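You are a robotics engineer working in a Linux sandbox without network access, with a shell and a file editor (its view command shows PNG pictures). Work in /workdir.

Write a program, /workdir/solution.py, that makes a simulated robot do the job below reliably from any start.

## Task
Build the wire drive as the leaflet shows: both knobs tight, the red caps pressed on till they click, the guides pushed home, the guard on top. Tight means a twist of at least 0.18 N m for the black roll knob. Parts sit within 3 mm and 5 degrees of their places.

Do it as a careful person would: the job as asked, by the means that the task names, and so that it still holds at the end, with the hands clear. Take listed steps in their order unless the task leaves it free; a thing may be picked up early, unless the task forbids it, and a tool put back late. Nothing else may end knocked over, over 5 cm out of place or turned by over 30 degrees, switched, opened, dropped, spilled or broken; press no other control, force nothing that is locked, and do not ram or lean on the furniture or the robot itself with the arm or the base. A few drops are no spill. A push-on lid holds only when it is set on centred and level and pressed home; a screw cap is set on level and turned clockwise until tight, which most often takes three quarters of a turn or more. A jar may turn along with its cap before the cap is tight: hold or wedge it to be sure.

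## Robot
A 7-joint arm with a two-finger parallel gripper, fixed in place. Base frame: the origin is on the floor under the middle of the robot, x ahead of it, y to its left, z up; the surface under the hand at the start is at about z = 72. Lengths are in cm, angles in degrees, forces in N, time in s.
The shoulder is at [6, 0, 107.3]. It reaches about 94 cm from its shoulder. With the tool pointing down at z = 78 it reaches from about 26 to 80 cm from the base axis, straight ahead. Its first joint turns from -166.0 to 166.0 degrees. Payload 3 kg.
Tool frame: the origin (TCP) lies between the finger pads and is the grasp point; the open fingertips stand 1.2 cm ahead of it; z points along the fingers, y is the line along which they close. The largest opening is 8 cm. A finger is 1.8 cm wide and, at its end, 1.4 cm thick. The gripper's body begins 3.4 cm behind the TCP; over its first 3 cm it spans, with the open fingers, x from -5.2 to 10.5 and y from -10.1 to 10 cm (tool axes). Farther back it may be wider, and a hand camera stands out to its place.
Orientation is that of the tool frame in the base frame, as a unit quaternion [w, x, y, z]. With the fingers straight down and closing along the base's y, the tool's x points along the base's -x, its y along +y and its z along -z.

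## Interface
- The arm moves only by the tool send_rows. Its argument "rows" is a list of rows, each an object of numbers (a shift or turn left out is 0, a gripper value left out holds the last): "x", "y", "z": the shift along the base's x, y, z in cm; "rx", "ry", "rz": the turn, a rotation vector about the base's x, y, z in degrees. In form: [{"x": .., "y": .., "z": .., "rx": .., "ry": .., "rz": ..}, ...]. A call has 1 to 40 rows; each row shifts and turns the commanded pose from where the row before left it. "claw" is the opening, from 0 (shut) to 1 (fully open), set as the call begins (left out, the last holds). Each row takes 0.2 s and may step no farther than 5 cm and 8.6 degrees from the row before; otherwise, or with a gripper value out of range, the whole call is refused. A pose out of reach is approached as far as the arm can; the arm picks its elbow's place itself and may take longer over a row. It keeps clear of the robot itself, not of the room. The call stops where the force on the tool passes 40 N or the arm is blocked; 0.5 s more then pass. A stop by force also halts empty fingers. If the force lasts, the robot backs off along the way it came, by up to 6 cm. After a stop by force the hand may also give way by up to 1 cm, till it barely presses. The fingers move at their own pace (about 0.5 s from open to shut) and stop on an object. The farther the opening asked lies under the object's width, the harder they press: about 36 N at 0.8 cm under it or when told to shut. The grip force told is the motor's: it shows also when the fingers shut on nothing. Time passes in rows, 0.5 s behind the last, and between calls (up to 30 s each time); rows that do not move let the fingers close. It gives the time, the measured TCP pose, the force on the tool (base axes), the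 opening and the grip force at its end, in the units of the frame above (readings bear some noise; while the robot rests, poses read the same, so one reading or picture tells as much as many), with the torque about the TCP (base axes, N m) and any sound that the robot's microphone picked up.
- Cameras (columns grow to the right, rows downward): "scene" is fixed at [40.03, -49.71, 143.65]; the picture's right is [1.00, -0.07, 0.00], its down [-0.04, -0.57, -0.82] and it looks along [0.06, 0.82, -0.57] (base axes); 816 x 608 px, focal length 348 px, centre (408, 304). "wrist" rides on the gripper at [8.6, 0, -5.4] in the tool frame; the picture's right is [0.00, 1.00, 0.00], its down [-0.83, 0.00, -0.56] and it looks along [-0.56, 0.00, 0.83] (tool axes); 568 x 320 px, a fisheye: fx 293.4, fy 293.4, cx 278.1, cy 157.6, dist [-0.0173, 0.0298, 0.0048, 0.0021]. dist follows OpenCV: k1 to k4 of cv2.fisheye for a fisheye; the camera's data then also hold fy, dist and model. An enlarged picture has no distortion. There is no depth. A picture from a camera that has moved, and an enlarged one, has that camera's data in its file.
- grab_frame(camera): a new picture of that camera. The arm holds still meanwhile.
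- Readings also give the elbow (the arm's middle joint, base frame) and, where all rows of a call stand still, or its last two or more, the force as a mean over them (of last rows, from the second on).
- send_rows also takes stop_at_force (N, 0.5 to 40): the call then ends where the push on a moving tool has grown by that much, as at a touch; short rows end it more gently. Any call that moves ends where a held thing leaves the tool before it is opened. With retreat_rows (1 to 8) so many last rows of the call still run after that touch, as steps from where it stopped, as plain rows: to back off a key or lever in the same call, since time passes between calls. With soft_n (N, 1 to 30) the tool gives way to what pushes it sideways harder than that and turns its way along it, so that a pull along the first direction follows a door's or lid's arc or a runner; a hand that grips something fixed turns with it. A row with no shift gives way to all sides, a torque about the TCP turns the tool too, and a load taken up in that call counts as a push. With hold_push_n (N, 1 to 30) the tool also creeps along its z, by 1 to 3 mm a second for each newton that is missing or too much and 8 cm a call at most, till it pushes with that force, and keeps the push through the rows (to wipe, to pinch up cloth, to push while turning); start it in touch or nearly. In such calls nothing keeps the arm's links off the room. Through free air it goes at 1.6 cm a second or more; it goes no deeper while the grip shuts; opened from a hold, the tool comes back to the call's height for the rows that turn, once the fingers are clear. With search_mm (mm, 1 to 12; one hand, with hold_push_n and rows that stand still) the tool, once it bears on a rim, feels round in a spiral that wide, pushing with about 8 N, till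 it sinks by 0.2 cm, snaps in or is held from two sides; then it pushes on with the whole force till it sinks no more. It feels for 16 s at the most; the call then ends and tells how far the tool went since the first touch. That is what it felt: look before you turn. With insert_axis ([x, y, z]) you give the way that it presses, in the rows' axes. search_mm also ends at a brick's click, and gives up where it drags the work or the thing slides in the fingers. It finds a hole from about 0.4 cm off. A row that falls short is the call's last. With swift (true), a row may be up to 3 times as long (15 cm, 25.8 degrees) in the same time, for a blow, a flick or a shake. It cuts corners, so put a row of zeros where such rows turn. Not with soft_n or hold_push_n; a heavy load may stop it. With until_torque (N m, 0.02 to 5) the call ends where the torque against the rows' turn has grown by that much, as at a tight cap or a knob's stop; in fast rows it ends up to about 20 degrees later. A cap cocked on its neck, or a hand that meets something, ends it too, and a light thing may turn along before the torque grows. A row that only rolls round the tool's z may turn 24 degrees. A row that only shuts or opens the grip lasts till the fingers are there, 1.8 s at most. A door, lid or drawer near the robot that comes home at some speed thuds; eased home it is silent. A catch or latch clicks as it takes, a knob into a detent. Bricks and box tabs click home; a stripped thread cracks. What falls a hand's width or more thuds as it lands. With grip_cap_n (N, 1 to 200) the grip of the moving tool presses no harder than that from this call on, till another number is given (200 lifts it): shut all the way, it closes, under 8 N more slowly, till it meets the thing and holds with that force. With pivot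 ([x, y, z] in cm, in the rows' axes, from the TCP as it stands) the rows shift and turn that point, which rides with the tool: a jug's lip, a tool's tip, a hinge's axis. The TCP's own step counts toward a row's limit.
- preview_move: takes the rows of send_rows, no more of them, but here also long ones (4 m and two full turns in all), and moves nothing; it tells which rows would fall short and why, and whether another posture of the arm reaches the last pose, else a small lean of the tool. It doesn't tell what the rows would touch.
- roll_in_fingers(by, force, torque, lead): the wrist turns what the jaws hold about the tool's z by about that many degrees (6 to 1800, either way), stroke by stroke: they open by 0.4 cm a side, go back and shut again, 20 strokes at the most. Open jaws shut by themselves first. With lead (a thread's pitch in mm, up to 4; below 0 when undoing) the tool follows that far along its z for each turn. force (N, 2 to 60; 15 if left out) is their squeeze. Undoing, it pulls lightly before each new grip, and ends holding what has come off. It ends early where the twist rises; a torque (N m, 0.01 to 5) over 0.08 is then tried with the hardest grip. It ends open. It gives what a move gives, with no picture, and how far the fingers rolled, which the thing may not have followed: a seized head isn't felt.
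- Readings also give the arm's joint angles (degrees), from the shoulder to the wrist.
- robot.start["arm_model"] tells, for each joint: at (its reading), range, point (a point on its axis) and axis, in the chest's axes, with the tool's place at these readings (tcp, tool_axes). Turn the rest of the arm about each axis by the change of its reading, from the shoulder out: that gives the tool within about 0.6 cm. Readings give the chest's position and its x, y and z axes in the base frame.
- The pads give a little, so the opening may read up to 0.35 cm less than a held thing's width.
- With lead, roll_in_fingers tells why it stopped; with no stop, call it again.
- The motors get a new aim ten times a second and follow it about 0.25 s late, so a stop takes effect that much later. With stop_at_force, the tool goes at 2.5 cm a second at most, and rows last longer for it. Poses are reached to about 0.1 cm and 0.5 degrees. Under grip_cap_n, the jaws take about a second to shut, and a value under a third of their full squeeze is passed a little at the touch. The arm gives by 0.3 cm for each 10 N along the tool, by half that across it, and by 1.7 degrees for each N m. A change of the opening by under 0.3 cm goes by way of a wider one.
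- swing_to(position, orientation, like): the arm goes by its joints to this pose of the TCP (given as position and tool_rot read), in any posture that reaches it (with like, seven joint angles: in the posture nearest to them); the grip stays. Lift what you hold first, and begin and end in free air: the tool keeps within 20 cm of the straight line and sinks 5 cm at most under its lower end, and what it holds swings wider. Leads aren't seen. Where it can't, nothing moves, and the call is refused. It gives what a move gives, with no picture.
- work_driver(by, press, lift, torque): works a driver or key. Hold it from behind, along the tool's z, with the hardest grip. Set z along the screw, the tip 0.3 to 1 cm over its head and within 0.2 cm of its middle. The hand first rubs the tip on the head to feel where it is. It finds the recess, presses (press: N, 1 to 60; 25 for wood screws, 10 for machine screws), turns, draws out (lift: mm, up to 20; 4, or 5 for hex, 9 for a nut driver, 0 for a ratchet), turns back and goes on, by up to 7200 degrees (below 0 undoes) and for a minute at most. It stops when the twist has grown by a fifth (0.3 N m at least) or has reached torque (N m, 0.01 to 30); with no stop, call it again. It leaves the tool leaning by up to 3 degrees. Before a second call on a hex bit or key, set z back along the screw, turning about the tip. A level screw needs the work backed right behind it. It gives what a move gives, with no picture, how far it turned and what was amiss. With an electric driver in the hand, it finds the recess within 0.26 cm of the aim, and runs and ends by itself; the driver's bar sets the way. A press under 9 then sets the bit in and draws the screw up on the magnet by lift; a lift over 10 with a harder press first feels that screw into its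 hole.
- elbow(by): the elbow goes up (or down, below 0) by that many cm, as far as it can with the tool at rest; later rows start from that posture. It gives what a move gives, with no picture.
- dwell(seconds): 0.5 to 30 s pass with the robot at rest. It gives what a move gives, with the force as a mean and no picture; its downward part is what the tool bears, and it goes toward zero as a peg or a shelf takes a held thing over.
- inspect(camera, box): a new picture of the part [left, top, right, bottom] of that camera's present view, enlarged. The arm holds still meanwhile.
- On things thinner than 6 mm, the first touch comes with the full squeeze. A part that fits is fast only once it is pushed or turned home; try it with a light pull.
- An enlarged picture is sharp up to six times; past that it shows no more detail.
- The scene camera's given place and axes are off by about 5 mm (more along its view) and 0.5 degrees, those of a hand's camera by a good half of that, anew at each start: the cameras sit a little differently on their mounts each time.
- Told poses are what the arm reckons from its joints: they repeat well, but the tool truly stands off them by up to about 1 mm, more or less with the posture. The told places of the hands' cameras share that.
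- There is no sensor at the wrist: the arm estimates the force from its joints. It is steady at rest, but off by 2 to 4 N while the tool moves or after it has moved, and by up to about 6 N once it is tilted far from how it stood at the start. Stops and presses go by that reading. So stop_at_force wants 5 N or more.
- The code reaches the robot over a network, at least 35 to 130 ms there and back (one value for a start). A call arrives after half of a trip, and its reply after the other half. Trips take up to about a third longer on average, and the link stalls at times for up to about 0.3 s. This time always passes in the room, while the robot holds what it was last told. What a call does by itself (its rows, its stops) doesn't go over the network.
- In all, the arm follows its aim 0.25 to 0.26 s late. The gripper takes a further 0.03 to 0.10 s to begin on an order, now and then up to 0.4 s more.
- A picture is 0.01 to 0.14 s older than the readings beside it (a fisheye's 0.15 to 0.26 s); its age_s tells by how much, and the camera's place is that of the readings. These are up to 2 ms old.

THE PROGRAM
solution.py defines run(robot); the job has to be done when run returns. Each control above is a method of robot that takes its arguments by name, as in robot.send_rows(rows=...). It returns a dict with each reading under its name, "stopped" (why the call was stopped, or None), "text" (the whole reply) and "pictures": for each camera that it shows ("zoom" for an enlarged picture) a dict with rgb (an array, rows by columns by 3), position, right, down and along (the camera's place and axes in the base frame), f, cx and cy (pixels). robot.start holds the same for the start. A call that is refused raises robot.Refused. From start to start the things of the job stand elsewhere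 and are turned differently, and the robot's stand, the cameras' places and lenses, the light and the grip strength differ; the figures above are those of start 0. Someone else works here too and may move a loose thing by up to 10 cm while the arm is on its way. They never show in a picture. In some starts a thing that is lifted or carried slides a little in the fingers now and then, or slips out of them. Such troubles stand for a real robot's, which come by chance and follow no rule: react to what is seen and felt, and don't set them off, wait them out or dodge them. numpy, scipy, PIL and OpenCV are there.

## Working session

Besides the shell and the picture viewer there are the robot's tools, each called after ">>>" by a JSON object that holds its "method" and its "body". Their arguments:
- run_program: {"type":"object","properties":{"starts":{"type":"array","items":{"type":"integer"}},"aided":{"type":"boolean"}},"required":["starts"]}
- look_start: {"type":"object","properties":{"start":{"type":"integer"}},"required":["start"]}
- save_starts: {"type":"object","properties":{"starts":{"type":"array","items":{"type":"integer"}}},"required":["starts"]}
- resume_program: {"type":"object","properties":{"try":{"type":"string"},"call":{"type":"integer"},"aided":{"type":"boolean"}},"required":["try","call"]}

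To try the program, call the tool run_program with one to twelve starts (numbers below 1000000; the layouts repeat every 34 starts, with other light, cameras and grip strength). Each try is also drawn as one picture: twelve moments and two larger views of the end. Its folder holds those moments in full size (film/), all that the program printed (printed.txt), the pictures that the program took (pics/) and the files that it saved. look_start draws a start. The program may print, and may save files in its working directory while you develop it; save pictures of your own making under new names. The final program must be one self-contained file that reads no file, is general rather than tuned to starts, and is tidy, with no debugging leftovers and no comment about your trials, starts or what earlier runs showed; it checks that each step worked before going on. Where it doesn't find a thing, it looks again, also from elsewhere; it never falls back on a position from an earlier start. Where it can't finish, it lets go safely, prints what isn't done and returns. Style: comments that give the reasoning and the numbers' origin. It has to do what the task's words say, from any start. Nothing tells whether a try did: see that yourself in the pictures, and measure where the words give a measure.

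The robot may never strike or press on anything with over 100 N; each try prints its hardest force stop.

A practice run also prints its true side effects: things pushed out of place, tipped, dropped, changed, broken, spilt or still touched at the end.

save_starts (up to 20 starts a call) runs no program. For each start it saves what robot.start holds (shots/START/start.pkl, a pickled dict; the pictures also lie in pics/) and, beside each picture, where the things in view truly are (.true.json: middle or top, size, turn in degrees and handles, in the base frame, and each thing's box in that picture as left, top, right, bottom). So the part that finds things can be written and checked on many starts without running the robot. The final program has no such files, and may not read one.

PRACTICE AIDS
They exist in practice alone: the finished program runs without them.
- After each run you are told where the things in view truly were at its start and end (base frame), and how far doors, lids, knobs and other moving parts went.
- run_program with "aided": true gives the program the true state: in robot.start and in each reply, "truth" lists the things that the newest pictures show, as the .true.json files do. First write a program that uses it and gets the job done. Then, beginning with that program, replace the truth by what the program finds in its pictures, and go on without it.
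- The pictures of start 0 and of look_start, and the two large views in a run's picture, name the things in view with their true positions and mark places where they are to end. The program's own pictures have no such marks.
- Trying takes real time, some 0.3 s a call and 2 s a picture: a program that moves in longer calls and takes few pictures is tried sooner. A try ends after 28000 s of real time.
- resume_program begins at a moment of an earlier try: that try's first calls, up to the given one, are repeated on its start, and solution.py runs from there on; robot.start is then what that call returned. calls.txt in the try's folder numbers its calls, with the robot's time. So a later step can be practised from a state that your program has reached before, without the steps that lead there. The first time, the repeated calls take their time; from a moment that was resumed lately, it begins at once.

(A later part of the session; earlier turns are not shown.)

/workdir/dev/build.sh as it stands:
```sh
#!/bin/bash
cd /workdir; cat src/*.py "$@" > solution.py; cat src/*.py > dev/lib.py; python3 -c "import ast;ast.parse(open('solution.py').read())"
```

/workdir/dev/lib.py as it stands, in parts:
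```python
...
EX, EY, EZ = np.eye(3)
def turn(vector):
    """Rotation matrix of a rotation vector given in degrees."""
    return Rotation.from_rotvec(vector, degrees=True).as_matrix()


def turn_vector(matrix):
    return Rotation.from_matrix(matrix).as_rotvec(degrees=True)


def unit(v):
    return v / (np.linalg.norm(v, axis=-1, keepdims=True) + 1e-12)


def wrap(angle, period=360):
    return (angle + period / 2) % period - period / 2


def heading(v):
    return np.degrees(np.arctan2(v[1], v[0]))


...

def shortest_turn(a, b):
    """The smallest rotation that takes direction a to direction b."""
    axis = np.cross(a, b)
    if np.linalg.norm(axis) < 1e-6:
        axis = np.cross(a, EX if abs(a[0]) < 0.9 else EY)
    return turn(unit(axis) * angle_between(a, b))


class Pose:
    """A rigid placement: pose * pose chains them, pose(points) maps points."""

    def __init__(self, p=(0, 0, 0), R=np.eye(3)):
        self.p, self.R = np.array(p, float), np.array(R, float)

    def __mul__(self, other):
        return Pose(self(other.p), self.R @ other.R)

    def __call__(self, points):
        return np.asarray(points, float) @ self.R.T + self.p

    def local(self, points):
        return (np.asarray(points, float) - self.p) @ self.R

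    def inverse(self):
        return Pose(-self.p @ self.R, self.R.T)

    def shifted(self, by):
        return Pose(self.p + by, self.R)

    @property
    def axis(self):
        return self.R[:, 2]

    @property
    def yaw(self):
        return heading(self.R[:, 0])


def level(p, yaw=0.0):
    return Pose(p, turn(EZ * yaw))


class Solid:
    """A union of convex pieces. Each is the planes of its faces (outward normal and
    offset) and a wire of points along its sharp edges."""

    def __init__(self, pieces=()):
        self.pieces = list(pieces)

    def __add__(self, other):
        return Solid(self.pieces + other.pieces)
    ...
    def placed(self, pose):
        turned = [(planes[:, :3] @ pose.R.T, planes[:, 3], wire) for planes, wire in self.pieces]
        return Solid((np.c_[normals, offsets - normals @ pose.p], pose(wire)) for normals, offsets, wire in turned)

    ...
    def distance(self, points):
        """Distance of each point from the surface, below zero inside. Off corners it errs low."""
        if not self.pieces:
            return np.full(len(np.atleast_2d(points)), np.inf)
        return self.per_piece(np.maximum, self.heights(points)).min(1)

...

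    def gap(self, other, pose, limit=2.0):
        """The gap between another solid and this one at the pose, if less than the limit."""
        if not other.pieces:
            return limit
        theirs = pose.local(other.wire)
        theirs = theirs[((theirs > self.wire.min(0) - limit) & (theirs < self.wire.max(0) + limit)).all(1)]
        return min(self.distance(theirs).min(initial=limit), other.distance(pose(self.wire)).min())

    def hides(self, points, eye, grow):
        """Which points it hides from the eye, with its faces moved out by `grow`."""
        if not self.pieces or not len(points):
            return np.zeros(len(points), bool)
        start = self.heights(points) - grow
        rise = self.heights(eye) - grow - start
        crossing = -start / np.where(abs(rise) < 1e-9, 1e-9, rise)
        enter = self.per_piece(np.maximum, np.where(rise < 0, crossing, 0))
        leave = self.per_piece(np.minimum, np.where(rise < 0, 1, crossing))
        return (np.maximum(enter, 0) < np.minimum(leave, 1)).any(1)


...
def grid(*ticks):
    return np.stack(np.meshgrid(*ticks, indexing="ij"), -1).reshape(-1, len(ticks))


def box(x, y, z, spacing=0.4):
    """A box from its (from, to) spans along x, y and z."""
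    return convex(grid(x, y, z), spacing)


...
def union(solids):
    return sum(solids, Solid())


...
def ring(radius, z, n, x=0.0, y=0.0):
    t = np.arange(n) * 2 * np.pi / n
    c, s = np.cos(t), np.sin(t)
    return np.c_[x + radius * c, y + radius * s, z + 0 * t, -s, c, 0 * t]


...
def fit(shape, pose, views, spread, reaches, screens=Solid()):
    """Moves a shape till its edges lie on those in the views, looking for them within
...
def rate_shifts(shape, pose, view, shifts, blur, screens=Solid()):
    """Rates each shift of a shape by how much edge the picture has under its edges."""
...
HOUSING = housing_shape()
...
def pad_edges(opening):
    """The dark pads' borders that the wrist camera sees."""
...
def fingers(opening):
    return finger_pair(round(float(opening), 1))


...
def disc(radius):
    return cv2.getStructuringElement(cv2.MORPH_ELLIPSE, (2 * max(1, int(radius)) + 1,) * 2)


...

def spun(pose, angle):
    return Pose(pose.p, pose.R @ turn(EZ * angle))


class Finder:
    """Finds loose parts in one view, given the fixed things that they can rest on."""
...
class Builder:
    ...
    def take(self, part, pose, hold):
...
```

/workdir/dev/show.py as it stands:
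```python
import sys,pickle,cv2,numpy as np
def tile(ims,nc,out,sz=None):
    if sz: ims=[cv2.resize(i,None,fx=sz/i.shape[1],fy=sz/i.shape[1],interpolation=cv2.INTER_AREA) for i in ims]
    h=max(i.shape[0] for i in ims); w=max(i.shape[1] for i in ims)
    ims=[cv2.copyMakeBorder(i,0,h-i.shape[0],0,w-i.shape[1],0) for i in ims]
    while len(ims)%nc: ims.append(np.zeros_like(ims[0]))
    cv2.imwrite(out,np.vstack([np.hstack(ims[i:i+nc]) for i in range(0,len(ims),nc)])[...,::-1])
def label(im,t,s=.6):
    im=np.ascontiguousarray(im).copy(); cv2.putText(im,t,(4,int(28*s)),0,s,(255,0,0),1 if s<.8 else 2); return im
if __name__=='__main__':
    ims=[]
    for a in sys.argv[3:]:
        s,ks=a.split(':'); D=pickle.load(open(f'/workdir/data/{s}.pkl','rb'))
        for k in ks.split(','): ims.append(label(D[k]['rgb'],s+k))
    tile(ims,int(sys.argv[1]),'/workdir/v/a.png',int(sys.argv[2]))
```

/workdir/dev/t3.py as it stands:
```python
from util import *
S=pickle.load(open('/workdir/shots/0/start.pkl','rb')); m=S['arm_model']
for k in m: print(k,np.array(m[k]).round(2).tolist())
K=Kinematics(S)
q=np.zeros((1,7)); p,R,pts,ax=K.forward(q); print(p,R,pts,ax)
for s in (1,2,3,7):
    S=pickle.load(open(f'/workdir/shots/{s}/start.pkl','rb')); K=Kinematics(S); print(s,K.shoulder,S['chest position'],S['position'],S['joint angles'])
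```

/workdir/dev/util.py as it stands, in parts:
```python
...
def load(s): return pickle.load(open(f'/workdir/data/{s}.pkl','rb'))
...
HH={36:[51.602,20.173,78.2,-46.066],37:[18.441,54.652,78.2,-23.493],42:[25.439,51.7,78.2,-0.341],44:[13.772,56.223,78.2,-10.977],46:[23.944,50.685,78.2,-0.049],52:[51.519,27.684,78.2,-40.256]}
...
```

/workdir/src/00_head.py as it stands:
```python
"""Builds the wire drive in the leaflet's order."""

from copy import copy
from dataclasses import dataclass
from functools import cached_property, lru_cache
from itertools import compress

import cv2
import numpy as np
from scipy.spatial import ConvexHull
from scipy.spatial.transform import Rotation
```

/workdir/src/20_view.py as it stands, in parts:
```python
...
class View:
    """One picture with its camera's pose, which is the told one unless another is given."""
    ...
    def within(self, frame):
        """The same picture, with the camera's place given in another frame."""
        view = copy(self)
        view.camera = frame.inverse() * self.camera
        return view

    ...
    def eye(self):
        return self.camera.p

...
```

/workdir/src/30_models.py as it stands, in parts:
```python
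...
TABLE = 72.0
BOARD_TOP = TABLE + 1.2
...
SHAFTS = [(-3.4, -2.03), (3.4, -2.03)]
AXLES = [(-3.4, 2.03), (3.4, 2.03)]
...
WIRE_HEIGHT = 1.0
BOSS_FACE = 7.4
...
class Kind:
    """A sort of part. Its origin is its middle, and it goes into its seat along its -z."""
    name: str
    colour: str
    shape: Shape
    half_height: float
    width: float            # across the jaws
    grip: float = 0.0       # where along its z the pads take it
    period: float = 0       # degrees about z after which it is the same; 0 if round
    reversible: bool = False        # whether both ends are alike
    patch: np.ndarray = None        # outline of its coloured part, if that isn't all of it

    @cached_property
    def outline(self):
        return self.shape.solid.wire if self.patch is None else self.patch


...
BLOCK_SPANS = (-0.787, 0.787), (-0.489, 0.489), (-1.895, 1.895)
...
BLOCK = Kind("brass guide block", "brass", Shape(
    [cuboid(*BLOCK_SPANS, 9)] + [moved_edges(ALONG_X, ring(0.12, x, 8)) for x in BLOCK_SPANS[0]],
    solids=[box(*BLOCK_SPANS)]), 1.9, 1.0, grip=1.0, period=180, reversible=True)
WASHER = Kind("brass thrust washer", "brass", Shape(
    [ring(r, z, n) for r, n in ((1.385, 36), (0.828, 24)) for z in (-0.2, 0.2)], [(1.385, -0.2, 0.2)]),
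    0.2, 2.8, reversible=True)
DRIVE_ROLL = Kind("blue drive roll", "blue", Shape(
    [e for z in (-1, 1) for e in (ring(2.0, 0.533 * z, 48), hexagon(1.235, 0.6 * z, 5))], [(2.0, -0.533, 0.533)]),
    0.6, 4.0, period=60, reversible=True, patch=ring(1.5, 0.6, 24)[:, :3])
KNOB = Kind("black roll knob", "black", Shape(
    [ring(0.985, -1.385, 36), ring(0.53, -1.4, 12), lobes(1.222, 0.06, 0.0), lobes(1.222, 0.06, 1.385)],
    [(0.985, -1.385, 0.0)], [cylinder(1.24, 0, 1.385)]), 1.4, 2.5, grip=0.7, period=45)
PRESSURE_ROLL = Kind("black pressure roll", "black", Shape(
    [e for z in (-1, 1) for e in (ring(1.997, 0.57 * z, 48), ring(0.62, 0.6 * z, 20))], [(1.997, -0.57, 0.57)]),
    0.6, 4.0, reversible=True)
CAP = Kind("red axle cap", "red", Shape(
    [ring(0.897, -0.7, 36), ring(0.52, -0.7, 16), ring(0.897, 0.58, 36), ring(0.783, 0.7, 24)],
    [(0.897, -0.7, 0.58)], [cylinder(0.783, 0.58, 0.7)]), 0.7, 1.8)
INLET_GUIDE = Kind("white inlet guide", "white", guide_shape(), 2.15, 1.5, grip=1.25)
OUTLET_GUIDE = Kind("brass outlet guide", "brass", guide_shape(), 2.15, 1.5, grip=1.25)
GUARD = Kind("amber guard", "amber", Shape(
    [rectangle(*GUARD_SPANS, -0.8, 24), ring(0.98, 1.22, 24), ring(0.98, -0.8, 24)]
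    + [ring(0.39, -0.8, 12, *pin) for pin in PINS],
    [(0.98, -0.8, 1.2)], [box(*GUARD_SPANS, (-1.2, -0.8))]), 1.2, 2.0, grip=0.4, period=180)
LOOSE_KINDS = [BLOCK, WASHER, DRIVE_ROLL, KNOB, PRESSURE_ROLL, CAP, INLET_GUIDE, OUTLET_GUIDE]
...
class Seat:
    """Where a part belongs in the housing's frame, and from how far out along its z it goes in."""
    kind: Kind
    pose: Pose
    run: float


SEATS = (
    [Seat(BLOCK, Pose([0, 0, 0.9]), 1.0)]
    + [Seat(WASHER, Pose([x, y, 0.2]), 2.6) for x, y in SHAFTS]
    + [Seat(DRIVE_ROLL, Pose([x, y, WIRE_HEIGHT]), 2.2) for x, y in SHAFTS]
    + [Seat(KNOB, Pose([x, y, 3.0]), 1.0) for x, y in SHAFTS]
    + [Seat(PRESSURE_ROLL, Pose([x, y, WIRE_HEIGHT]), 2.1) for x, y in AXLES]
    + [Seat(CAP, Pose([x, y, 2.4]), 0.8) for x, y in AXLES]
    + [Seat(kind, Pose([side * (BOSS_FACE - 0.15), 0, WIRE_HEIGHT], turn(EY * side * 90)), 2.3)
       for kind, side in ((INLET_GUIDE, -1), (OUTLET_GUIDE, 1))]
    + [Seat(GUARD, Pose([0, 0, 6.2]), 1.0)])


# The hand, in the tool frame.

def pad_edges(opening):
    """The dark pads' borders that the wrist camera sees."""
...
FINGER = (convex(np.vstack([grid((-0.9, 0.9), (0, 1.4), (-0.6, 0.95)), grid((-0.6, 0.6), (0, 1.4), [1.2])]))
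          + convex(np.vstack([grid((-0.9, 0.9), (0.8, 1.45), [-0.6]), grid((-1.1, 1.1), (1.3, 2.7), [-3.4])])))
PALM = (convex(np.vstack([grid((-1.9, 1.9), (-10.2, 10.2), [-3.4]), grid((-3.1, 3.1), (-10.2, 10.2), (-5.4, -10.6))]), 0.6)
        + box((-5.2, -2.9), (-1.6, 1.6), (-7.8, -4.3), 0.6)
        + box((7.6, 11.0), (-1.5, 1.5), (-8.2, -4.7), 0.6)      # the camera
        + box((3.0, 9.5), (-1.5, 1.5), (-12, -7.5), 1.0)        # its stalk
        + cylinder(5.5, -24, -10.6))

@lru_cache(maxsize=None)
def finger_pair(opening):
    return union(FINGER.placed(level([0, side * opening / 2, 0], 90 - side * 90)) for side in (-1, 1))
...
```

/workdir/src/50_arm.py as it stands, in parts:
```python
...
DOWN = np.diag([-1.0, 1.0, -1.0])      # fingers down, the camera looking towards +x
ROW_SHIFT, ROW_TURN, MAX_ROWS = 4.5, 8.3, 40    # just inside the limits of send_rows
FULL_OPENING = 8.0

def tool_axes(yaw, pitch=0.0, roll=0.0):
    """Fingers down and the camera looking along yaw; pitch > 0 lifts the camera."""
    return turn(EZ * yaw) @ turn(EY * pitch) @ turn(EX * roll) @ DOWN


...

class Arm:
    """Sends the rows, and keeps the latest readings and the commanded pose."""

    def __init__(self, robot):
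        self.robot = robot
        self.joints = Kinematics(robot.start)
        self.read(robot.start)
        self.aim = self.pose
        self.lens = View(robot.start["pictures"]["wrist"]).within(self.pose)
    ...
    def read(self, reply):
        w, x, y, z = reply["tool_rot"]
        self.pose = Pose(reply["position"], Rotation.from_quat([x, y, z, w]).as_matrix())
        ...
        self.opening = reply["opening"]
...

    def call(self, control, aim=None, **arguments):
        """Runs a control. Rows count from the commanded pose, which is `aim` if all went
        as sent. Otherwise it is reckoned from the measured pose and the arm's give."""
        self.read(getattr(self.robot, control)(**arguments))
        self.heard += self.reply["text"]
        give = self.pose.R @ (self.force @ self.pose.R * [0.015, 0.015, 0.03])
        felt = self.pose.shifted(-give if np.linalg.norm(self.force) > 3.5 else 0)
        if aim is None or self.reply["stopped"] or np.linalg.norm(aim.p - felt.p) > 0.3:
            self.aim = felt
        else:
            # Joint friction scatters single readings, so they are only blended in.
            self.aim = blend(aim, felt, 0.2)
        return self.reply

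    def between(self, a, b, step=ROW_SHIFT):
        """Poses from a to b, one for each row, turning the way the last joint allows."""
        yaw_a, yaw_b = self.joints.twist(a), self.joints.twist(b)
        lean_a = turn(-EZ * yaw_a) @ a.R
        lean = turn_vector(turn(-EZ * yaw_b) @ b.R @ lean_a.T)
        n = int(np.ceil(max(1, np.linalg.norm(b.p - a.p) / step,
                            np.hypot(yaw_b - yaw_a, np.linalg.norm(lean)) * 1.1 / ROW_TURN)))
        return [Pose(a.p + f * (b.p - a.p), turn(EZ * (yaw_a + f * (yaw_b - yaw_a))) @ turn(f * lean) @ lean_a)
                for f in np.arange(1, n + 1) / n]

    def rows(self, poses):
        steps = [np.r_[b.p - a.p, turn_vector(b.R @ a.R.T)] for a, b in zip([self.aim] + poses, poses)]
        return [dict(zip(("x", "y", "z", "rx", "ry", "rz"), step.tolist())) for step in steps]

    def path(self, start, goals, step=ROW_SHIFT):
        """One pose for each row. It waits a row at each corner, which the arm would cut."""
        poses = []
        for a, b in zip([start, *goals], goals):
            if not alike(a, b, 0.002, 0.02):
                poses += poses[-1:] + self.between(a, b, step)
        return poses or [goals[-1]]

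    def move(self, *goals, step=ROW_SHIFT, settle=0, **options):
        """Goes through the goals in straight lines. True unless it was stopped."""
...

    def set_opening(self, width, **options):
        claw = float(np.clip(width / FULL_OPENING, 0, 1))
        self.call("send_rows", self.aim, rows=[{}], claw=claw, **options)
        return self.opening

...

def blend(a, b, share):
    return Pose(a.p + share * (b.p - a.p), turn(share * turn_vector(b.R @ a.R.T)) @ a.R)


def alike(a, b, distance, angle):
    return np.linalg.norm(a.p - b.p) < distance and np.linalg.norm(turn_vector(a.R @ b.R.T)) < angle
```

```bash
cd /workdir/dev && sed -i 's/^for k in m: .*/print(m["tcp"])/' t3.py && python3 t3.py
```

```text
[21.26, 49.89, 1.31]
[[ -2.784   0.006 197.984]] [[[ 1. -0. -0.]
  [ 0.  1.  0.]
  [ 0. -0.  1.]]] [[[  6.01    0.001 107.29 ]
  [  6.01    0.001 107.29 ]
  [  6.01    0.006 138.892]
  [ 14.262   0.006 138.887]
  [  6.014   0.001 177.286]
  [  6.014   0.001 177.286]
  [ -2.785   0.004 187.984]]] [[[ 0.  0.  1.]
  [-0.  1.  0.]
  [-0.  0.  1.]
  [-0.  1. -0.]
  [ 0.  0.  1.]
  [-0.  1.  0.]
  [-0.  0.  1.]]]
1 [  6.     -0.009 107.29 ] [-0.0, -0.01, 107.29] [11.29, 53.96, 109.18] [83.1, -1.9, 1.3, 117.7, 0.1, 64.1, 84.3]
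2 [  6.      0.001 107.3  ] [-0.0, -0.0, 107.3] [31.71, 37.55, 100.71] [55.1, -11.0, 0.5, 141.2, 0.1, 49.8, 55.5]
3 [  6.01   -0.021 107.3  ] [0.01, -0.02, 107.3] [38.85, 29.0, 107.99] [41.1, -19.2, 0.3, 137.9, 0.1, 61.4, 41.3]
7 [  6.01  -0.01 107.3 ] [0.01, -0.01, 107.3] [18.4, -40.32, 98.65] [-70.8, -14.7, -2.1, 148.5, -0.6, 46.3, -72.4]
```

```bash
cd /workdir/dev && cat > t4.py <<'E'
from util import *
for s in (36,37,42,44,46,52):
    D=load(s); S=D['start']; w,x,y,z=S['tool_rot']; T0=Pose(S['position'],Rotation.from_quat([x,y,z,w]).as_matrix())
    lens=View(S['pictures']['wrist']).within(T0).camera
    def vw(k):
        d=D[k]; T=Pose(d['tcp'],d['R']); v=View(d,T*lens); v.tool=T; return v
    v=vw('f8'); v=v.within(v.tool); pads=pad_edges(D['f8']['opening'])
    sh=grid(*[np.arange(-0.96,0.97,0.08)]*3); r=Pose(sh[rate_shifts(pads,Pose(),v,sh,.06).argmax()])
    P,a=fit(pads,r,[v],[1,1,1,0,0,0],[.2,.12,.06,.05]); lens=P.inverse()*lens
    H=level(HH[s][:3],HH[s][3]); A=[];b=[];zs=[];tl=[]
    for k in ('h0','h1','h2','h3'):
        if k not in D: continue
        v=vw(k); hand=fingers(8).placed(v.tool)
        sh=grid(*[np.arange(-.48,.5,.08)]*3); r=H.shifted(sh[rate_shifts(HOUSING,H,v,sh,.05,hand).argmax()])
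        P,a=fit(HOUSING,r,[v],[.2,.2,.2,.5,.5,.5],[.15,.1,.06,.04,.04],hand)
        A.append(np.c_[np.eye(2),v.tool.R[:2,:2]]); b.append(P.p[:2]); zs.append(P.p[2]); tl.append(turn_vector(P.R@H.R.T)@v.tool.R)
    A=np.vstack(A);b=np.concatenate(b); x=np.linalg.lstsq(A,b,rcond=None)[0]
    print(s,'lens',lens.p,'tool-frame bias',x[2:],'res',(A@x-b).std().round(3),'z',np.round(zs,2),'tilt',np.mean(tl,0))
E
python3 t4.py
```

```text
36 lens [ 8.939 -0.362 -5.912] tool-frame bias [0.007 0.004] res 0.019 z [78.24 78.26 78.29 78.29] tilt [-0.133  0.087  0.02 ]
37 lens [ 8.846 -0.09  -5.885] tool-frame bias [-0.003  0.018] res 0.013 z [78.19 78.18 78.17 78.19] tilt [-0.027  0.161 -0.034]
42 lens [ 8.87  -0.094 -5.363] tool-frame bias [-0.038  0.022] res 0.013 z [78.12 78.14 78.14 78.14] tilt [-0.091  0.069 -0.042]
44 lens [ 8.411  0.299 -5.569] tool-frame bias [-0.037 -0.014] res 0.007 z [78.2  78.17 78.21 78.17] tilt [ 0.119 -0.068  0.138]
46 lens [ 8.452 -0.277 -5.036] tool-frame bias [-0.024  0.061] res 0.009 z [78.13 78.16 78.15 78.11] tilt [-0.301  0.038 -0.009]
52 lens [ 8.915  0.097 -5.809] tool-frame bias [-0.079 -0.004] res 0.015 z [78.23 78.24 78.28 78.23] tilt [ 0.052 -0.147 -0.042]
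```

```bash
cd /workdir && cat > dev/ed.py <<'E'
def sub(f,a,b):
    f='/workdir/'+f; s=open(f).read(); assert s.count(a)==1,(f,s.count(a),a); open(f,'w').write(s.replace(a,b))
def cut(f,a,z,b):
    """replace from a up to (not including) z"""
    f='/workdir/'+f; s=open(f).read(); i=s.index(a); j=s.index(z,i+1) if z else len(s); open(f,'w').write(s[:i]+b+s[j:])
E
cd dev && cp lib.py oldlib.py && python3 - <<'E'
from ed import *
G='src/10_geometry.py'
cut(G,'def heading','def shortest_turn','''def dot(a, b):
    return (a * b).sum(-1)


def heading(v):
    return np.degrees(np.arctan2(v[..., 1], v[..., 0]))


def angle_between(a, b):
    return np.degrees(np.arccos(np.clip(dot(unit(a), unit(b)), -1, 1)))


''')
cut(G,'class Pose','class Solid','''class Pose:
    """A rigid placement, or an array of them: pose * pose chains them, pose(points) maps points."""

    def __init__(self, p=(0, 0, 0), R=np.eye(3)):
        self.p, self.R = np.array(p, float), np.array(R, float)

    def __mul__(self, other):
        return Pose(self.p + (self.R @ other.p[..., None])[..., 0], self.R @ other.R)

    def __getitem__(self, index):
        return Pose(self.p[index], self.R[index])

    def __call__(self, points):
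        offset = self.p[:, None] if self.p.ndim > 1 and np.ndim(points) > 1 else self.p
        return np.asarray(points, float) @ self.R.swapaxes(-1, -2) + offset

    def local(self, points):
        return (np.asarray(points, float) - self.p) @ self.R

    def inverse(self):
        back = self.R.swapaxes(-1, -2)
        return Pose(-(back @ self.p[..., None])[..., 0], back)

    def shifted(self, by):
        return Pose(self.p + by, self.R)

    @property
    def axis(self):
        return self.R[..., 2]

    @property
    def yaw(self):
        return heading(self.R[..., 0])


def about(axis, angle):
    return turn(np.multiply.outer(angle, axis))


def level(p, yaw=0.0):
    return Pose(p, about(EZ, yaw))


def spun(pose, angle):
    return pose * Pose(R=about(EZ, angle))


def stacked(poses):
    return Pose([pose.p for pose in poses], [pose.R for pose in poses])


''')
cut(G,'    def gap(','    def hides','''    def skin(self, spacing):
        """Points all over its surface."""
        points = []
        for planes, wire in self.pieces:
            spans = zip(wire.min(0), wire.max(0))
            cloud = grid(*[np.linspace(a, b, int((b - a) / spacing) + 2) for a, b in spans])
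            heights = cloud @ planes[:, :3].T + planes[:, 3]
            onto_faces = cloud - heights.max(1, keepdims=True) * planes[heights.argmax(1), :3]
            points += [wire, onto_faces[abs(heights.max(1)) < spacing / 2]]
        points = np.vstack(points)
        return points[self.distance(points) < 0.05]

''')
sub('src/35_find.py','''def spun(pose, angle):
    return Pose(pose.p, pose.R @ turn(EZ * angle))


''','')
A='src/50_arm.py'
cut(A,'def tool_axes','class Arm','''def tool_axes(yaw, pitch=0.0):
    """Fingers down and the camera looking along yaw; pitch > 0 lifts the camera."""
    return about(EZ, yaw) @ about(EY, pitch) @ DOWN


def tool_yaw(R):
    return heading(R[..., 1]) - 90


class Kinematics:
    """What the arm reaches with its elbow up. The sizes are those of robot.start["arm_model"]."""
    UPPER, FORE = 32.66, 39.28      # shoulder to elbow, elbow to wrist
    CRANK = 12.1                    # angle between the forearm's axis and the line to the elbow
    ASIDE, AHEAD = 8.8, 20.7        # from the wrist to the TCP, across and along the tool
    SPAN = 24.0, 71.3               # shoulder to wrist, with the elbow a little inside its limits

    def __init__(self, start):
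        chest = Pose(start["chest position"], np.array(start["chest axes"]).T)
        self.shoulder = chest(start["arm_model"]["point"][1])

    def bearing(self, point):
        return heading(point - self.shoulder)

    def radius(self, point):
        return np.linalg.norm((point - self.shoulder)[..., :2], axis=-1)

    def solve(self, poses):
        """Whether the poses are in easy reach, the wrist's places, and the last joint's turn from its middle."""
        z = poses.axis
        hinge = unit(np.cross(EZ, poses.p - self.shoulder))     # the sixth joint's axis
        for _ in range(6):
            offset = unit(np.cross(z, hinge))
            wrist = poses.p - self.AHEAD * z - self.ASIDE * offset
            span = np.linalg.norm(wrist - self.shoulder, axis=-1)
            side = unit(np.cross(EZ, wrist - self.shoulder))
            cosine = (span ** 2 + self.FORE ** 2 - self.UPPER ** 2) / (2 * span * self.FORE)
            dip = np.arccos(np.clip(cosine, -1, 1))[..., None] + np.radians(self.CRANK)
            straight = unit(wrist - self.shoulder)
            forearm = np.cos(dip) * straight + np.sin(dip) * np.cross(side, straight)
            # With tool and forearm nearly in line the arm swings its elbow instead of its wrist.
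            across = np.cross(forearm, z)
            hinge = unit(across * np.sign(dot(across, side) + 0.1)[..., None] + 0.15 * side)
        bend = np.degrees(np.arctan2(dot(forearm, offset), dot(forearm, z)))
        roll = wrap(np.degrees(np.arctan2(dot(offset, poses.R[..., 1]), -dot(offset, poses.R[..., 0]))) + 45)
        ok = (span > self.SPAN[0]) & (span < self.SPAN[1]) & (bend > -24) & (abs(roll) < 152)
        return ok, wrist, roll

    def twist(self, pose):
        """The tool's yaw, unwrapped so that the last joint stays within its range."""
        rough = self.bearing(pose.p) + 45 - self.solve(pose)[2]
        return rough + wrap(tool_yaw(pose.R) - rough)


''')
E
cd .. && dev/build.sh && cd dev && cat > t5.py <<'E'
import sys,pickle,time; import oldlib as O; from lib import *
S=pickle.load(open('/workdir/shots/0/start.pkl','rb')); K=Kinematics(S); KO=O.Kinematics(S)
rng=np.random.default_rng(0); N=3000
r=rng.uniform(22,90,N); b=rng.uniform(-20,90,N); P=Pose(np.c_[6+r*np.cos(np.radians(b)),r*np.sin(np.radians(b)),rng.uniform(73,95,N)],tool_axes(rng.uniform(-180,180,N),rng.uniform(-50,50,N)))
t=time.time(); ok,w,roll=K.solve(P); print(time.time()-t)
oko,wo,_=KO.solve([O.Pose(P.p[i],P.R[i]) for i in range(N)])
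print('both',(ok&oko).sum(),'new only',(ok&~oko).sum(),'old only',(~ok&oko).sum(),'none',(~ok&~oko).sum())
print('wrist diff',np.percentile(np.linalg.norm(w-wo,axis=1)[ok&oko],[50,90,99]))
rad=np.c_[np.cos(np.radians(b)),np.sin(np.radians(b)),0*b]; out=np.degrees(np.arcsin(dot(P.axis,rad))); lat=np.degrees(np.arcsin(dot(P.axis,np.cross(EZ,rad)))); sp=np.linalg.norm(w-K.shoulder,axis=1)
for name,m in (('new only',ok&~oko),('old only',~ok&oko&(abs(roll)<150))):
    print(name,m.sum()); 
    for i in np.where(m)[0][:14]: print('  r %.0f z %.0f out %.0f lat %.0f roll %.0f span %.1f'%(r[i],P.p[i,2],out[i],lat[i],roll[i],sp[i]))
E
python3 t5.py
```

```text
0.0051534175872802734
both 1719 new only 28 old only 199 none 1054
wrist diff [0.14964388 1.15311695 9.57069303]
new only 28
  r 81 z 88 out 35 lat 29 roll 131 span 63.7
  r 62 z 89 out 34 lat 28 roll 111 span 47.2
  r 39 z 79 out 23 lat -37 roll -139 span 35.2
  r 35 z 75 out -17 lat -43 roll -149 span 39.8
  r 57 z 94 out 31 lat 24 roll 123 span 41.8
  r 73 z 90 out 31 lat 19 roll 150 span 56.6
  r 31 z 75 out 11 lat -34 roll -150 span 29.9
  r 38 z 73 out -22 lat -31 roll -151 span 42.0
  r 30 z 82 out 10 lat 9 roll 95 span 27.2
  r 54 z 88 out 24 lat 14 roll 146 span 40.5
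  r 73 z 92 out 31 lat 23 roll 143 span 56.9
  r 39 z 89 out 22 lat -18 roll 149 span 27.3
  r 24 z 78 out -10 lat -48 roll -144 span 28.7
  r 45 z 89 out 27 lat 23 roll 115 span 32.2
old only 106
  r 38 z 91 out 16 lat 0 roll -136 span 23.8
  r 50 z 88 out 33 lat 28 roll 54 span 39.2
  r 81 z 83 out 1 lat 3 roll -34 span 71.5
  r 89 z 81 out 35 lat 15 roll 0 span 71.3
  r 61 z 91 out 45 lat 9 roll -128 span 41.9
  r 22 z 74 out 18 lat 38 roll 46 span 23.5
  r 47 z 88 out 31 lat -13 roll -141 span 31.7
  r 52 z 78 out 28 lat -7 roll 47 span 38.3
  r 31 z 85 out 33 lat -9 roll -121 span 16.1
  r 44 z 84 out 38 lat 14 roll 38 span 29.0
  r 36 z 74 out 25 lat 32 roll 11 span 33.0
  r 76 z 93 out -8 lat 39 roll -72 span 71.4
  r 66 z 79 out 41 lat 9 roll 50 span 50.3
  r 29 z 85 out 4 lat 31 roll 87 span 23.3
```

```bash
cd /workdir/dev && python3 - <<'E'
from ed import *
A='src/50_arm.py'
sub(A,'''        ok = (span > self.SPAN[0]) & (span < self.SPAN[1]) & (bend > -24) & (abs(roll) < 152)
''','''        most_roll = np.interp(angle_between(forearm, z), [10, 35], [100, 152])     # the joint allows 164
        ok = (span > self.SPAN[0]) & (span < self.SPAN[1]) & (bend > -24) & (abs(roll) < most_roll)
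''')
sub(A,'''    def set_opening(''','''    def trim(self, goal, point):
        """Joint friction leaves the tool up to 1 mm off. This aims further till the point of
        the tool is where the goal has it, and keeps going down meanwhile, as the tool will."""
        for _ in range(4):
            miss = goal(point) - self.pose(point)
            miss -= goal.axis * (miss @ goal.axis)
            if np.linalg.norm(miss) < 0.025:
                break
            self.move(self.aim.shifted(miss))

    def set_opening(''')
M='src/30_models.py'
cut(M,'@lru_cache(maxsize=None)\ndef finger_pair',None,'''FINGER_SKIN, PALM_SKIN = FINGER.skin(0.5), PALM.skin(1.2)


def jaws(opening):
    return [level([0, side * opening / 2, 0], 90 - side * 90) for side in (-1, 1)]


def fingers(opening):
    return union(FINGER.placed(jaw) for jaw in jaws(opening))


def finger_skin(opening):
    return np.vstack([jaw(FINGER_SKIN) for jaw in jaws(opening)])
''')
sub(M,'''[-3.4]), grid((-3.1, 3.1), (-10.2, 10.2), (-5.4, -10.6))]), 0.6)
        + box((-5.2, -2.9), (-1.6, 1.6), (-7.8, -4.3), 0.6)
        + box((7.6, 11.0), (-1.5, 1.5), (-8.2, -4.7), 0.6)      # the camera
        + box((3.0, 9.5), (-1.5, 1.5), (-12, -7.5), 1.0)        # its stalk''','''[-3.4]), grid((-3.1, 3.1), (-10.2, 10.2), (-5.4, -10.6))]), 1.0)
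        + box((-5.2, -2.9), (-1.6, 1.6), (-7.8, -4.3), 1.0)
        + box((7.6, 11.0), (-1.5, 1.5), (-8.2, -4.7), 1.0)      # the camera
        + box((3.0, 9.5), (-1.5, 1.5), (-12, -7.5), 2.0)        # its stalk''')
sub(M,'''    patch: np.ndarray = None ''','''    steady: float = 20      # degrees off level from which it settles when let go: half its tipping angle
    patch: np.ndarray = None ''')
sub(M,'period=180, reversible=True)\nWASHER','period=180, reversible=True, steady=7)\nWASHER')
sub(M,'grip=0.7, period=45)','grip=0.7, period=45, steady=15)')
sub(M,'''    """Where a part belongs in the housing's frame, and from how far out along its z it goes in."""
    kind: Kind
    pose: Pose
    run: float
''','''    """Where a part belongs in the housing's frame. It goes in from `run` out along its z, meets
    the close fit at `rim`, and slides home by its weight from `drop`."""
    kind: Kind
    pose: Pose
    run: float
    rim: float
    drop: float = 0.0
''')
cut(M,'SEATS = (','\n\n# The hand','''SEATS = (
    [Seat(BLOCK, Pose([0, 0, 0.9]), 1.0, 1.0)]
    + [Seat(WASHER, Pose([x, y, 0.2]), 2.6, 1.35, 0.6) for x, y in SHAFTS]
    + [Seat(DRIVE_ROLL, Pose([x, y, WIRE_HEIGHT]), 2.2, 0.95, 0.5) for x, y in SHAFTS]
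    + [Seat(KNOB, Pose([x, y, 3.0]), 1.0, 1.0) for x, y in SHAFTS]
    + [Seat(PRESSURE_ROLL, Pose([x, y, WIRE_HEIGHT]), 2.1, 2.1, 0.9) for x, y in AXLES]
    + [Seat(CAP, Pose([x, y, 2.4]), 0.8, 0.8) for x, y in AXLES]
    + [Seat(kind, Pose([side * (BOSS_FACE - 0.15), 0, WIRE_HEIGHT], turn(EY * side * 90)), 2.3, 1.7)
       for kind, side in ((INLET_GUIDE, -1), (OUTLET_GUIDE, 1))]
    + [Seat(GUARD, Pose([0, 0, 6.2]), 1.0, 1.0)])
''')
sub('src/00_head.py','cached_property, lru_cache','cached_property')
E
cat > ../src/55_plan.py <<'E'


# ---------------------------------------------------------------------------
# Planning: where the hand fits
# ---------------------------------------------------------------------------

TABLE_TOP = box((-300, 300), (-300, 300), (TABLE - 5, TABLE), 1000)
PICK_PLAY, RELEASE_PLAY = 0.9, 0.45      # how much wider than the part the jaws open
LOOK_HEIGHT = 5.0                        # of the last look above a grasp
MOST_LEAN = 53                           # beyond this the palm meets the table
PAD_MIDDLE = 0.38                        # along the tool's z
GUIDES = (INLET_GUIDE, OUTLET_GUIDE)


class Bench:
    """What is known to be on the table."""

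    def __init__(self):
        self.table = None       # a frame along the table, half-way between the boards
        self.housing = None
        self.boards = Solid()
        self.leaflet = Solid()
        self.clutter = Solid()
        self.loose = []         # parts as last seen; some may turn out to be none
        self.done = []          # seats that hold their parts

    @property
    def fitted(self):
        return union(seat.kind.shape.solid.placed(self.housing * seat.pose) for seat in self.done)

    @property
    def fixed(self):
        return self.boards + HOUSING.solid.placed(self.housing) + self.fitted + self.leaflet

    def wanted(self, kind):
        return sum(seat.kind is kind and seat not in self.done for seat in SEATS)

    def likeliest(self, kind):
        return sorted((part for part in self.loose if part.kind is kind), key=lambda part: -part.score)

    def obstacles(self, but=None):
        """All that the hand has to keep off. Of the part that it is about to take, that is only the guard's plate."""
        parts = [part for kind in LOOSE_KINDS + [GUARD] for i, part in enumerate(self.likeliest(kind))
                 if part is not but and (i < self.wanted(kind) or part.score > 0.7)]
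        spared = Solid(but.solid.pieces[:1]) if but and but.kind is GUARD else Solid()
        return self.fixed + self.clutter + union(part.solid for part in parts) + spared


class Relief:
    """The heights of the things on the table, as maps in which their outlines have grown by several margins.
    What clears such a map also has a free way straight up."""
    CELL = 0.1
    MARGINS = 0.1, 0.3, 0.6, 1.2

    def __init__(self, solid):
        self.corner = solid.wire[:, :2].min(0) - 2
        heights = np.full(self.cells(solid.wire.max(0) + 2), TABLE, np.float32)
        for planes, wire in solid.pieces:
            cells = self.cells(wire)
            low, high = cells.min(0), cells.max(0) + 1
            covered = np.zeros(high - low, np.uint8)
            cv2.fillConvexPoly(covered, cv2.convexHull((cells - low)[:, ::-1].astype(np.int32)), 1)
            cells = np.argwhere(covered) + low
            roofs = planes[planes[:, 2] > 0.1]
            tops = -((self.corner + self.CELL * cells) @ roofs[:, :2].T + roofs[:, 3]) / roofs[:, 2]
            heights[tuple(cells.T)] = np.maximum(heights[tuple(cells.T)], tops.min(1))
        self.maps = {margin: cv2.dilate(heights, disc(round(margin / self.CELL))) for margin in self.MARGINS}
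        self.size = np.array(heights.shape)

    def cells(self, points):
        return ((points[..., :2] - self.corner) / self.CELL + 0.5).astype(int)

    def headroom(self, points, *margins):
        """For each margin, the least height above the things of each set of points."""
        cells = np.clip(self.cells(points), 0, self.size - 1)
        index = cells[..., 0] * self.size[1] + cells[..., 1]
        return np.array([(points[..., 2] - self.maps[margin].take(index)).min(-1) for margin in margins])


@dataclass(eq=False)
class Hold:
    """A part in the fingers: its pose in the tool frame and its width there."""
    kind: Kind
    pose: Pose
    width: float

    @property
    def solid(self):
        return self.kind.shape.solid.placed(self.pose)

    @property
    def key(self):
        """Alike for holds that differ only by a spin that doesn't change the part."""
        spin = heading(self.pose.R[1]) % self.kind.period if self.kind.period >= 60 else 0
        return (*np.round(self.pose.p, 1), *np.round(self.pose.axis * 20), round(spin / 5), self.width)


@dataclass(eq=False)
class Plan:
    """A pose for the tool, and the hold with which it takes or lets go there."""
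    cost: float
    tool: Pose = None
    hold: Hold = None

    def __bool__(self):
        return bool(np.isfinite(self.cost))

    @property
    def part(self):
        return self.tool * self.hold.pose


class Planner:
    """Chooses poses of the hand that are within reach and clear of the things around.
    Its methods rate whole arrays of poses; an infinite cost rules a pose out."""

    def __init__(self, arm, obstacles):
        self.arm, self.obstacles, self.relief = arm, obstacles + TABLE_TOP, Relief(obstacles)

    def effort(self, poses, *shifts):
        """A small cost for leaning and for turning the wrist towards its limits. The arm has to
        reach each pose with its wrist clear, and also the pose moved by each of the shifts."""
        ok, wrist, roll = self.arm.joints.solve(poses)
        for shift in shifts:
            ok &= self.arm.joints.solve(poses.shifted(shift))[0]
        lean, cant = angle_between(poses.axis, -EZ), abs(poses.R[:, 2, 1])
        ok &= (lean < MOST_LEAN) & (cant < 0.4)
        if ok.any():
            ok[ok] = self.obstacles.distance(wrist[ok]) > 8
        return np.where(ok, (lean / 35) ** 2 + 8 * cant + abs(roll) / 450 + np.maximum(0, abs(roll) - 130) / 10, np.inf)

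    def crowding(self, poses, costs, opening, lifts=np.zeros(1)):
        """Adds a cost for coming near things, with a column for each of the lifts."""
        costs, fit = np.add.outer(costs, 0 * lifts), np.isfinite(costs)
        room = np.vstack([self.relief.headroom(poses[fit](finger_skin(opening)), 0.1, 0.3, 0.6),
                          self.relief.headroom(poses[fit](PALM_SKIN), 0.6, 1.2)])
        needs, prices = np.array([[0.12, 0.1, 0.1, 0.2, 0.8], [np.inf, 2.5, 0.6, np.inf, 1.5]])[..., None, None]
        costs[fit] += np.where(room[..., None] + lifts < needs, prices, 0).sum(0)
        return costs

    def hidden(self, points, poses):
        """The share of the points that the camera would not see from each pose."""
        points = points[self.relief.headroom(points[:, None], 0.1)[0] > 0]
        sights = poses(self.arm.lens.eye)[:, None, None] - points[:, None]
        rays = points[:, None] + np.linspace(0.02, 1, 40)[:, None] * sights
        return (self.relief.headroom(rays, 0.1)[0] < 0).sum(1) / max(1, len(points))

    def viewpoint(self, point, distances, yaw, pitches=(0, 15, -15, 30, -30)):
        """A pose from which the camera looks freely at the point, its yaw near the one asked."""
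        distance, pitch, aside = grid(distances, pitches, np.arange(-180, 180, 30)).T
        R = tool_axes(yaw + aside, pitch)
        poses = Pose(point - (R @ self.arm.lens.camera(np.outer(distance, EZ))[..., None])[..., 0], R)
        costs = self.effort(poses) - (pitch / 35) ** 2
        costs += (distance - distances[0]) / 4 + abs(pitch - pitches[0]) / 15 + abs(aside) / 90
        costs += 12 * self.hidden(point + np.vstack([ring(r, 0.8, 8)[:, :3] for r in (1.0, 2.5)]), poses)
        costs[self.relief.headroom(poses(np.vstack([PALM_SKIN, finger_skin(FULL_OPENING)])), 1.2)[0] < 1.5] = np.inf
        return Plan(costs.min(), poses[costs.argmin()])

    def route(self, goal, load):
        """Corners of a low, free way to the goal: up, across in an arch, and down again."""
        start, joints = self.arm.aim, self.arm.joints
        moving = np.vstack([PALM_SKIN, finger_skin(self.arm.opening), finger_skin(0), load])

        def eased(pose):
            """The pose moved to a distance from the shoulder at which any lean is in reach."""
            radius = joints.radius(pose.p)
            return pose.shifted((pose.p - joints.shoulder) * [1, 1, 0] * (np.clip(radius, 48, 62) / radius - 1))

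        middle = eased(self.arm.blend(eased(start), eased(goal), 0.5))
        options = []
        for via in ([], [middle], [eased(start)], [eased(goal)], [eased(start), middle, eased(goal)]):
            poses = stacked([start] + self.arm.path(start, [*via, goal], 1.5, 3))
            lifts = np.maximum(0, 1.2 - self.relief.headroom(poses(moving), 1.2)[0])
            bends = [0] + [i for i in range(1, len(lifts)) if any(alike(poses[i], pose, 0.01, 0.1) for pose in [*via, goal])]
            corners = sorted(set(arch(lifts) + bends))
            poses = poses.shifted(np.outer(np.interp(np.arange(len(lifts)), arch(lifts), lifts[arch(lifts)]), EZ))
            options.append(((~joints.solve(poses)[0]).sum(), len(options), [poses[i] for i in corners] + [goal]))
            if not options[-1][0]:
                break
        return min(options)[2]

    # Taking and putting

    def pick(self, part, outlook):
        """The grasp that is best for taking the part and for what `outlook` says of the hold.
        The jaws always close across the part's axis."""
        kind = part.kind
        spin, pitch = grid(np.arange(0, 360, 90 if kind is BLOCK else 10), np.arange(-175, 181, 5)).T
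        R = tool_axes(spin, pitch)
        hands = Pose(EZ * kind.grip - PAD_MIDDLE * R[..., 2], R)
        widths = np.where((kind is BLOCK) & (spin % 180 > 0), 2 * BLOCK_SPANS[0][1], kind.width)
        ends = [part.pose, part.pose * Pose(R=about(EX, 180))][:1 + kind.reversible]
        lifts = np.array([0, 0.2, 0.35, 0.5, 0.65, 0.8])        # taking it with the pads' ends leaves more room
        options = []
        for pose in (end for end in ends if not kind.reversible or end.axis[2] > -0.3):
            tools = pose * hands
            costs = self.effort(tools, EZ * LOOK_HEIGHT, EZ * 2 * LOOK_HEIGHT)
            fit = np.isfinite(costs)
            costs[fit] += 3 * self.hidden(pose(0.7 * kind.outline[::6]) + EZ * 0.6, tools[fit].shifted(EZ * LOOK_HEIGHT))
            for width in set(widths):
                table = self.crowding(tools, np.where(widths == width, costs, np.inf), width + PICK_PLAY, lifts)
                table += 2.5 * lifts ** 2
                table[PAD_MIDDLE - np.outer(tools.axis[:, 2], lifts) > 1.05] = np.inf
                options += [(table[i, j], tools, i, lifts[j], pose, width) for i, j in np.argwhere(np.isfinite(table))]
        best, known = Plan(np.inf), {}
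        for cost, tools, i, lift, pose, width in sorted(options, key=lambda option: option[0]):
            if cost > best.cost - 0.3:
                break
            tool = tools[i].shifted(EZ * lift)
            hold = Hold(kind, tool.inverse() * pose, width)
            if hold.key not in known:
                known[hold.key] = outlook(hold)
            best = min(best, Plan(cost + known[hold.key], tool, hold), key=lambda plan: plan.cost)
        return best

    def seating(self, hold, seat, housing):
        """The best pose of the hand for letting go of the part in its seat."""
        kind, goal = hold.kind, housing * seat.pose
        # A knob has to sit on the wrist's own axis to be screwed on; the others may be a little askew.
        if kind not in (*GUIDES, GUARD) and angle_between(hold.pose.axis, -EZ) > (4 if kind is KNOB else 26):
            return Plan(np.inf)
        tools = spun(goal, np.arange(0, 360, kind.period if kind.period >= 60 else 5)) * hold.pose.inverse()
        entry = (seat.run + 0.5) * goal.axis
        drops = np.linspace(0, seat.drop, 7)
        costs = self.effort(tools, entry, entry + EZ * LOOK_HEIGHT)
        costs = self.crowding(tools, costs, hold.width + RELEASE_PLAY, drops) + 2 * drops
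        i, j = np.unravel_index(costs.argmin(), costs.shape)
        return Plan(costs[i, j], tools[i].shifted(EZ * drops[j]), hold)

    def leans(self, hold, tilt):
        """Costs and poses of the hand that put the part on a bare table at the origin, to settle at that tilt."""
        tools = Pose(np.zeros((35, 3)), tool_axes(0, np.arange(-51, 52, 3)))
        lowest = [tools(points)[..., 2].min(1) for points in (hold.solid.wire, finger_skin(0), PALM.wire)]
        height = np.max([0.08 - lowest[0], 0.15 - lowest[1], 0.3 - lowest[2]], 0)
        fall = height + lowest[0]
        off = abs(angle_between((tools * hold.pose).axis, EZ) - tilt) / hold.kind.steady
        costs = 4 * off ** 2 + 6 * fall + (angle_between(tools.axis, -EZ) / 35) ** 2
        return np.where((off <= 1) & (fall < 0.4), costs, np.inf), tools.shifted(np.outer(height, EZ) - tools(hold.pose.p) * [1, 1, 0])

    def clearings(self, table):
        """Flat, free spots on the table and the boards, the roomiest first."""
        spots = table(grid(np.arange(-30, 30.1, 1.5), np.arange(-12, 15.1, 1.5), [0]))
        spots[:, 2] -= self.relief.headroom(spots[:, None], 0.1)[0]
        room = np.zeros(len(spots))
        for radius in (1.2, 2.4, 3.6, 5.5, 8):
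            around = spots[:, None] + ring(radius, 0, 24)[:, :3]
            level_there = self.relief.headroom(around, 1.2)[0] > -(0.05 if radius < 2 else radius / 4)
            if radius < 2:
                level_there &= (self.relief.headroom(around[:, :, None] * [1, 1, 1], 0.1)[0] < 0.05).all(1)
            room = np.where(level_there & ((room > 0) | (radius < 2)), room + 1, room)
        merit = room - abs(self.arm.joints.radius(spots) - 56) / 8
        chosen = []
        for i in np.argsort(-merit):
            if room[i] >= 2 and spots[i, 2] < BOARD_TOP + 0.1 and all(np.linalg.norm(spots[i] - s) > 4 for s in chosen):
                chosen.append(spots[i])
        return np.array(chosen[:12]).reshape(-1, 3)

    def restings(self, hold, tilt, table):
        """Plans for putting the part down at that tilt, the best first; one for each spot and quarter turn."""
        costs, tools = self.leans(hold, tilt)
        lean, spots = tools[costs.argmin()], self.clearings(table)
        if not np.isfinite(costs.min()) or not len(spots):
            return []
        spot, yaw = grid(np.arange(len(spots)), np.arange(0, 360, 15)).T
        tools = level(spots[spot], yaw) * lean
        costs = self.effort(tools, EZ * LOOK_HEIGHT, EZ * 2 * LOOK_HEIGHT) + 0.15 * spot
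        costs = self.crowding(tools, costs, hold.width + 2 * PICK_PLAY).reshape(-1, 6)
        best = [Plan(row.min(), tools[6 * i + row.argmin()], hold) for i, row in enumerate(costs)]
        return sorted(filter(None, best), key=lambda plan: plan.cost)


def arch(heights):
    """The indices at which a string stretched over the heights rests on them."""
    corners = [0]
    while corners[-1] < len(heights) - 1:
        rest = heights[corners[-1] + 1:] - heights[corners[-1]]
        slopes = rest / np.arange(1, len(rest) + 1)
        corners.append(len(heights) - 1 - int(np.argmax(slopes[::-1] > slopes.max() - 0.02)))
    return corners
E
python3 - <<'E'
from ed import *
A='src/50_arm.py'
cut(A,'    def between(','    def rows(','''    def blend(self, a, b, share):
        """The pose that share of the way from a to b, turning the way the last joint allows."""
        yaw_a, yaw_b = self.joints.twist(a), self.joints.twist(b)
        lean_a = about(EZ, -yaw_a) @ a.R
        lean = turn_vector(about(EZ, -yaw_b) @ b.R @ lean_a.T)
        R = about(EZ, yaw_a + share * (yaw_b - yaw_a)) @ about(lean, share) @ lean_a
        return Pose(a.p + np.multiply.outer(share, b.p - a.p), R)

    def between(self, a, b, step, step_turn):
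        """Poses from a to b, one for each row."""
        R = self.blend(a, b, np.linspace(0, 1, 11)).R
        turned = 10 * np.linalg.norm(turn_vector(R[1:] @ R[:-1].swapaxes(1, 2)), axis=1).max()
        n = int(np.ceil(max(np.linalg.norm(b.p - a.p) / step, turned / step_turn)))
        return list(self.blend(a, b, np.arange(1, n + 1) / n))

''')
sub(A,'''    def path(self, start, goals, step=ROW_SHIFT):''','''    def path(self, start, goals, step=ROW_SHIFT, step_turn=ROW_TURN):''')
sub(A,'self.between(a, b, step)','self.between(a, b, step, step_turn)')
sub(A,'''            self.aim = blend(aim, felt, 0.2)''','''            self.aim = Pose(aim.p + 0.2 * (felt.p - aim.p), turn(0.2 * turn_vector(felt.R @ aim.R.T)) @ aim.R)''')
cut(A,'def blend(a, b, share)','def alike','')
E
```

```text
(no output)
```

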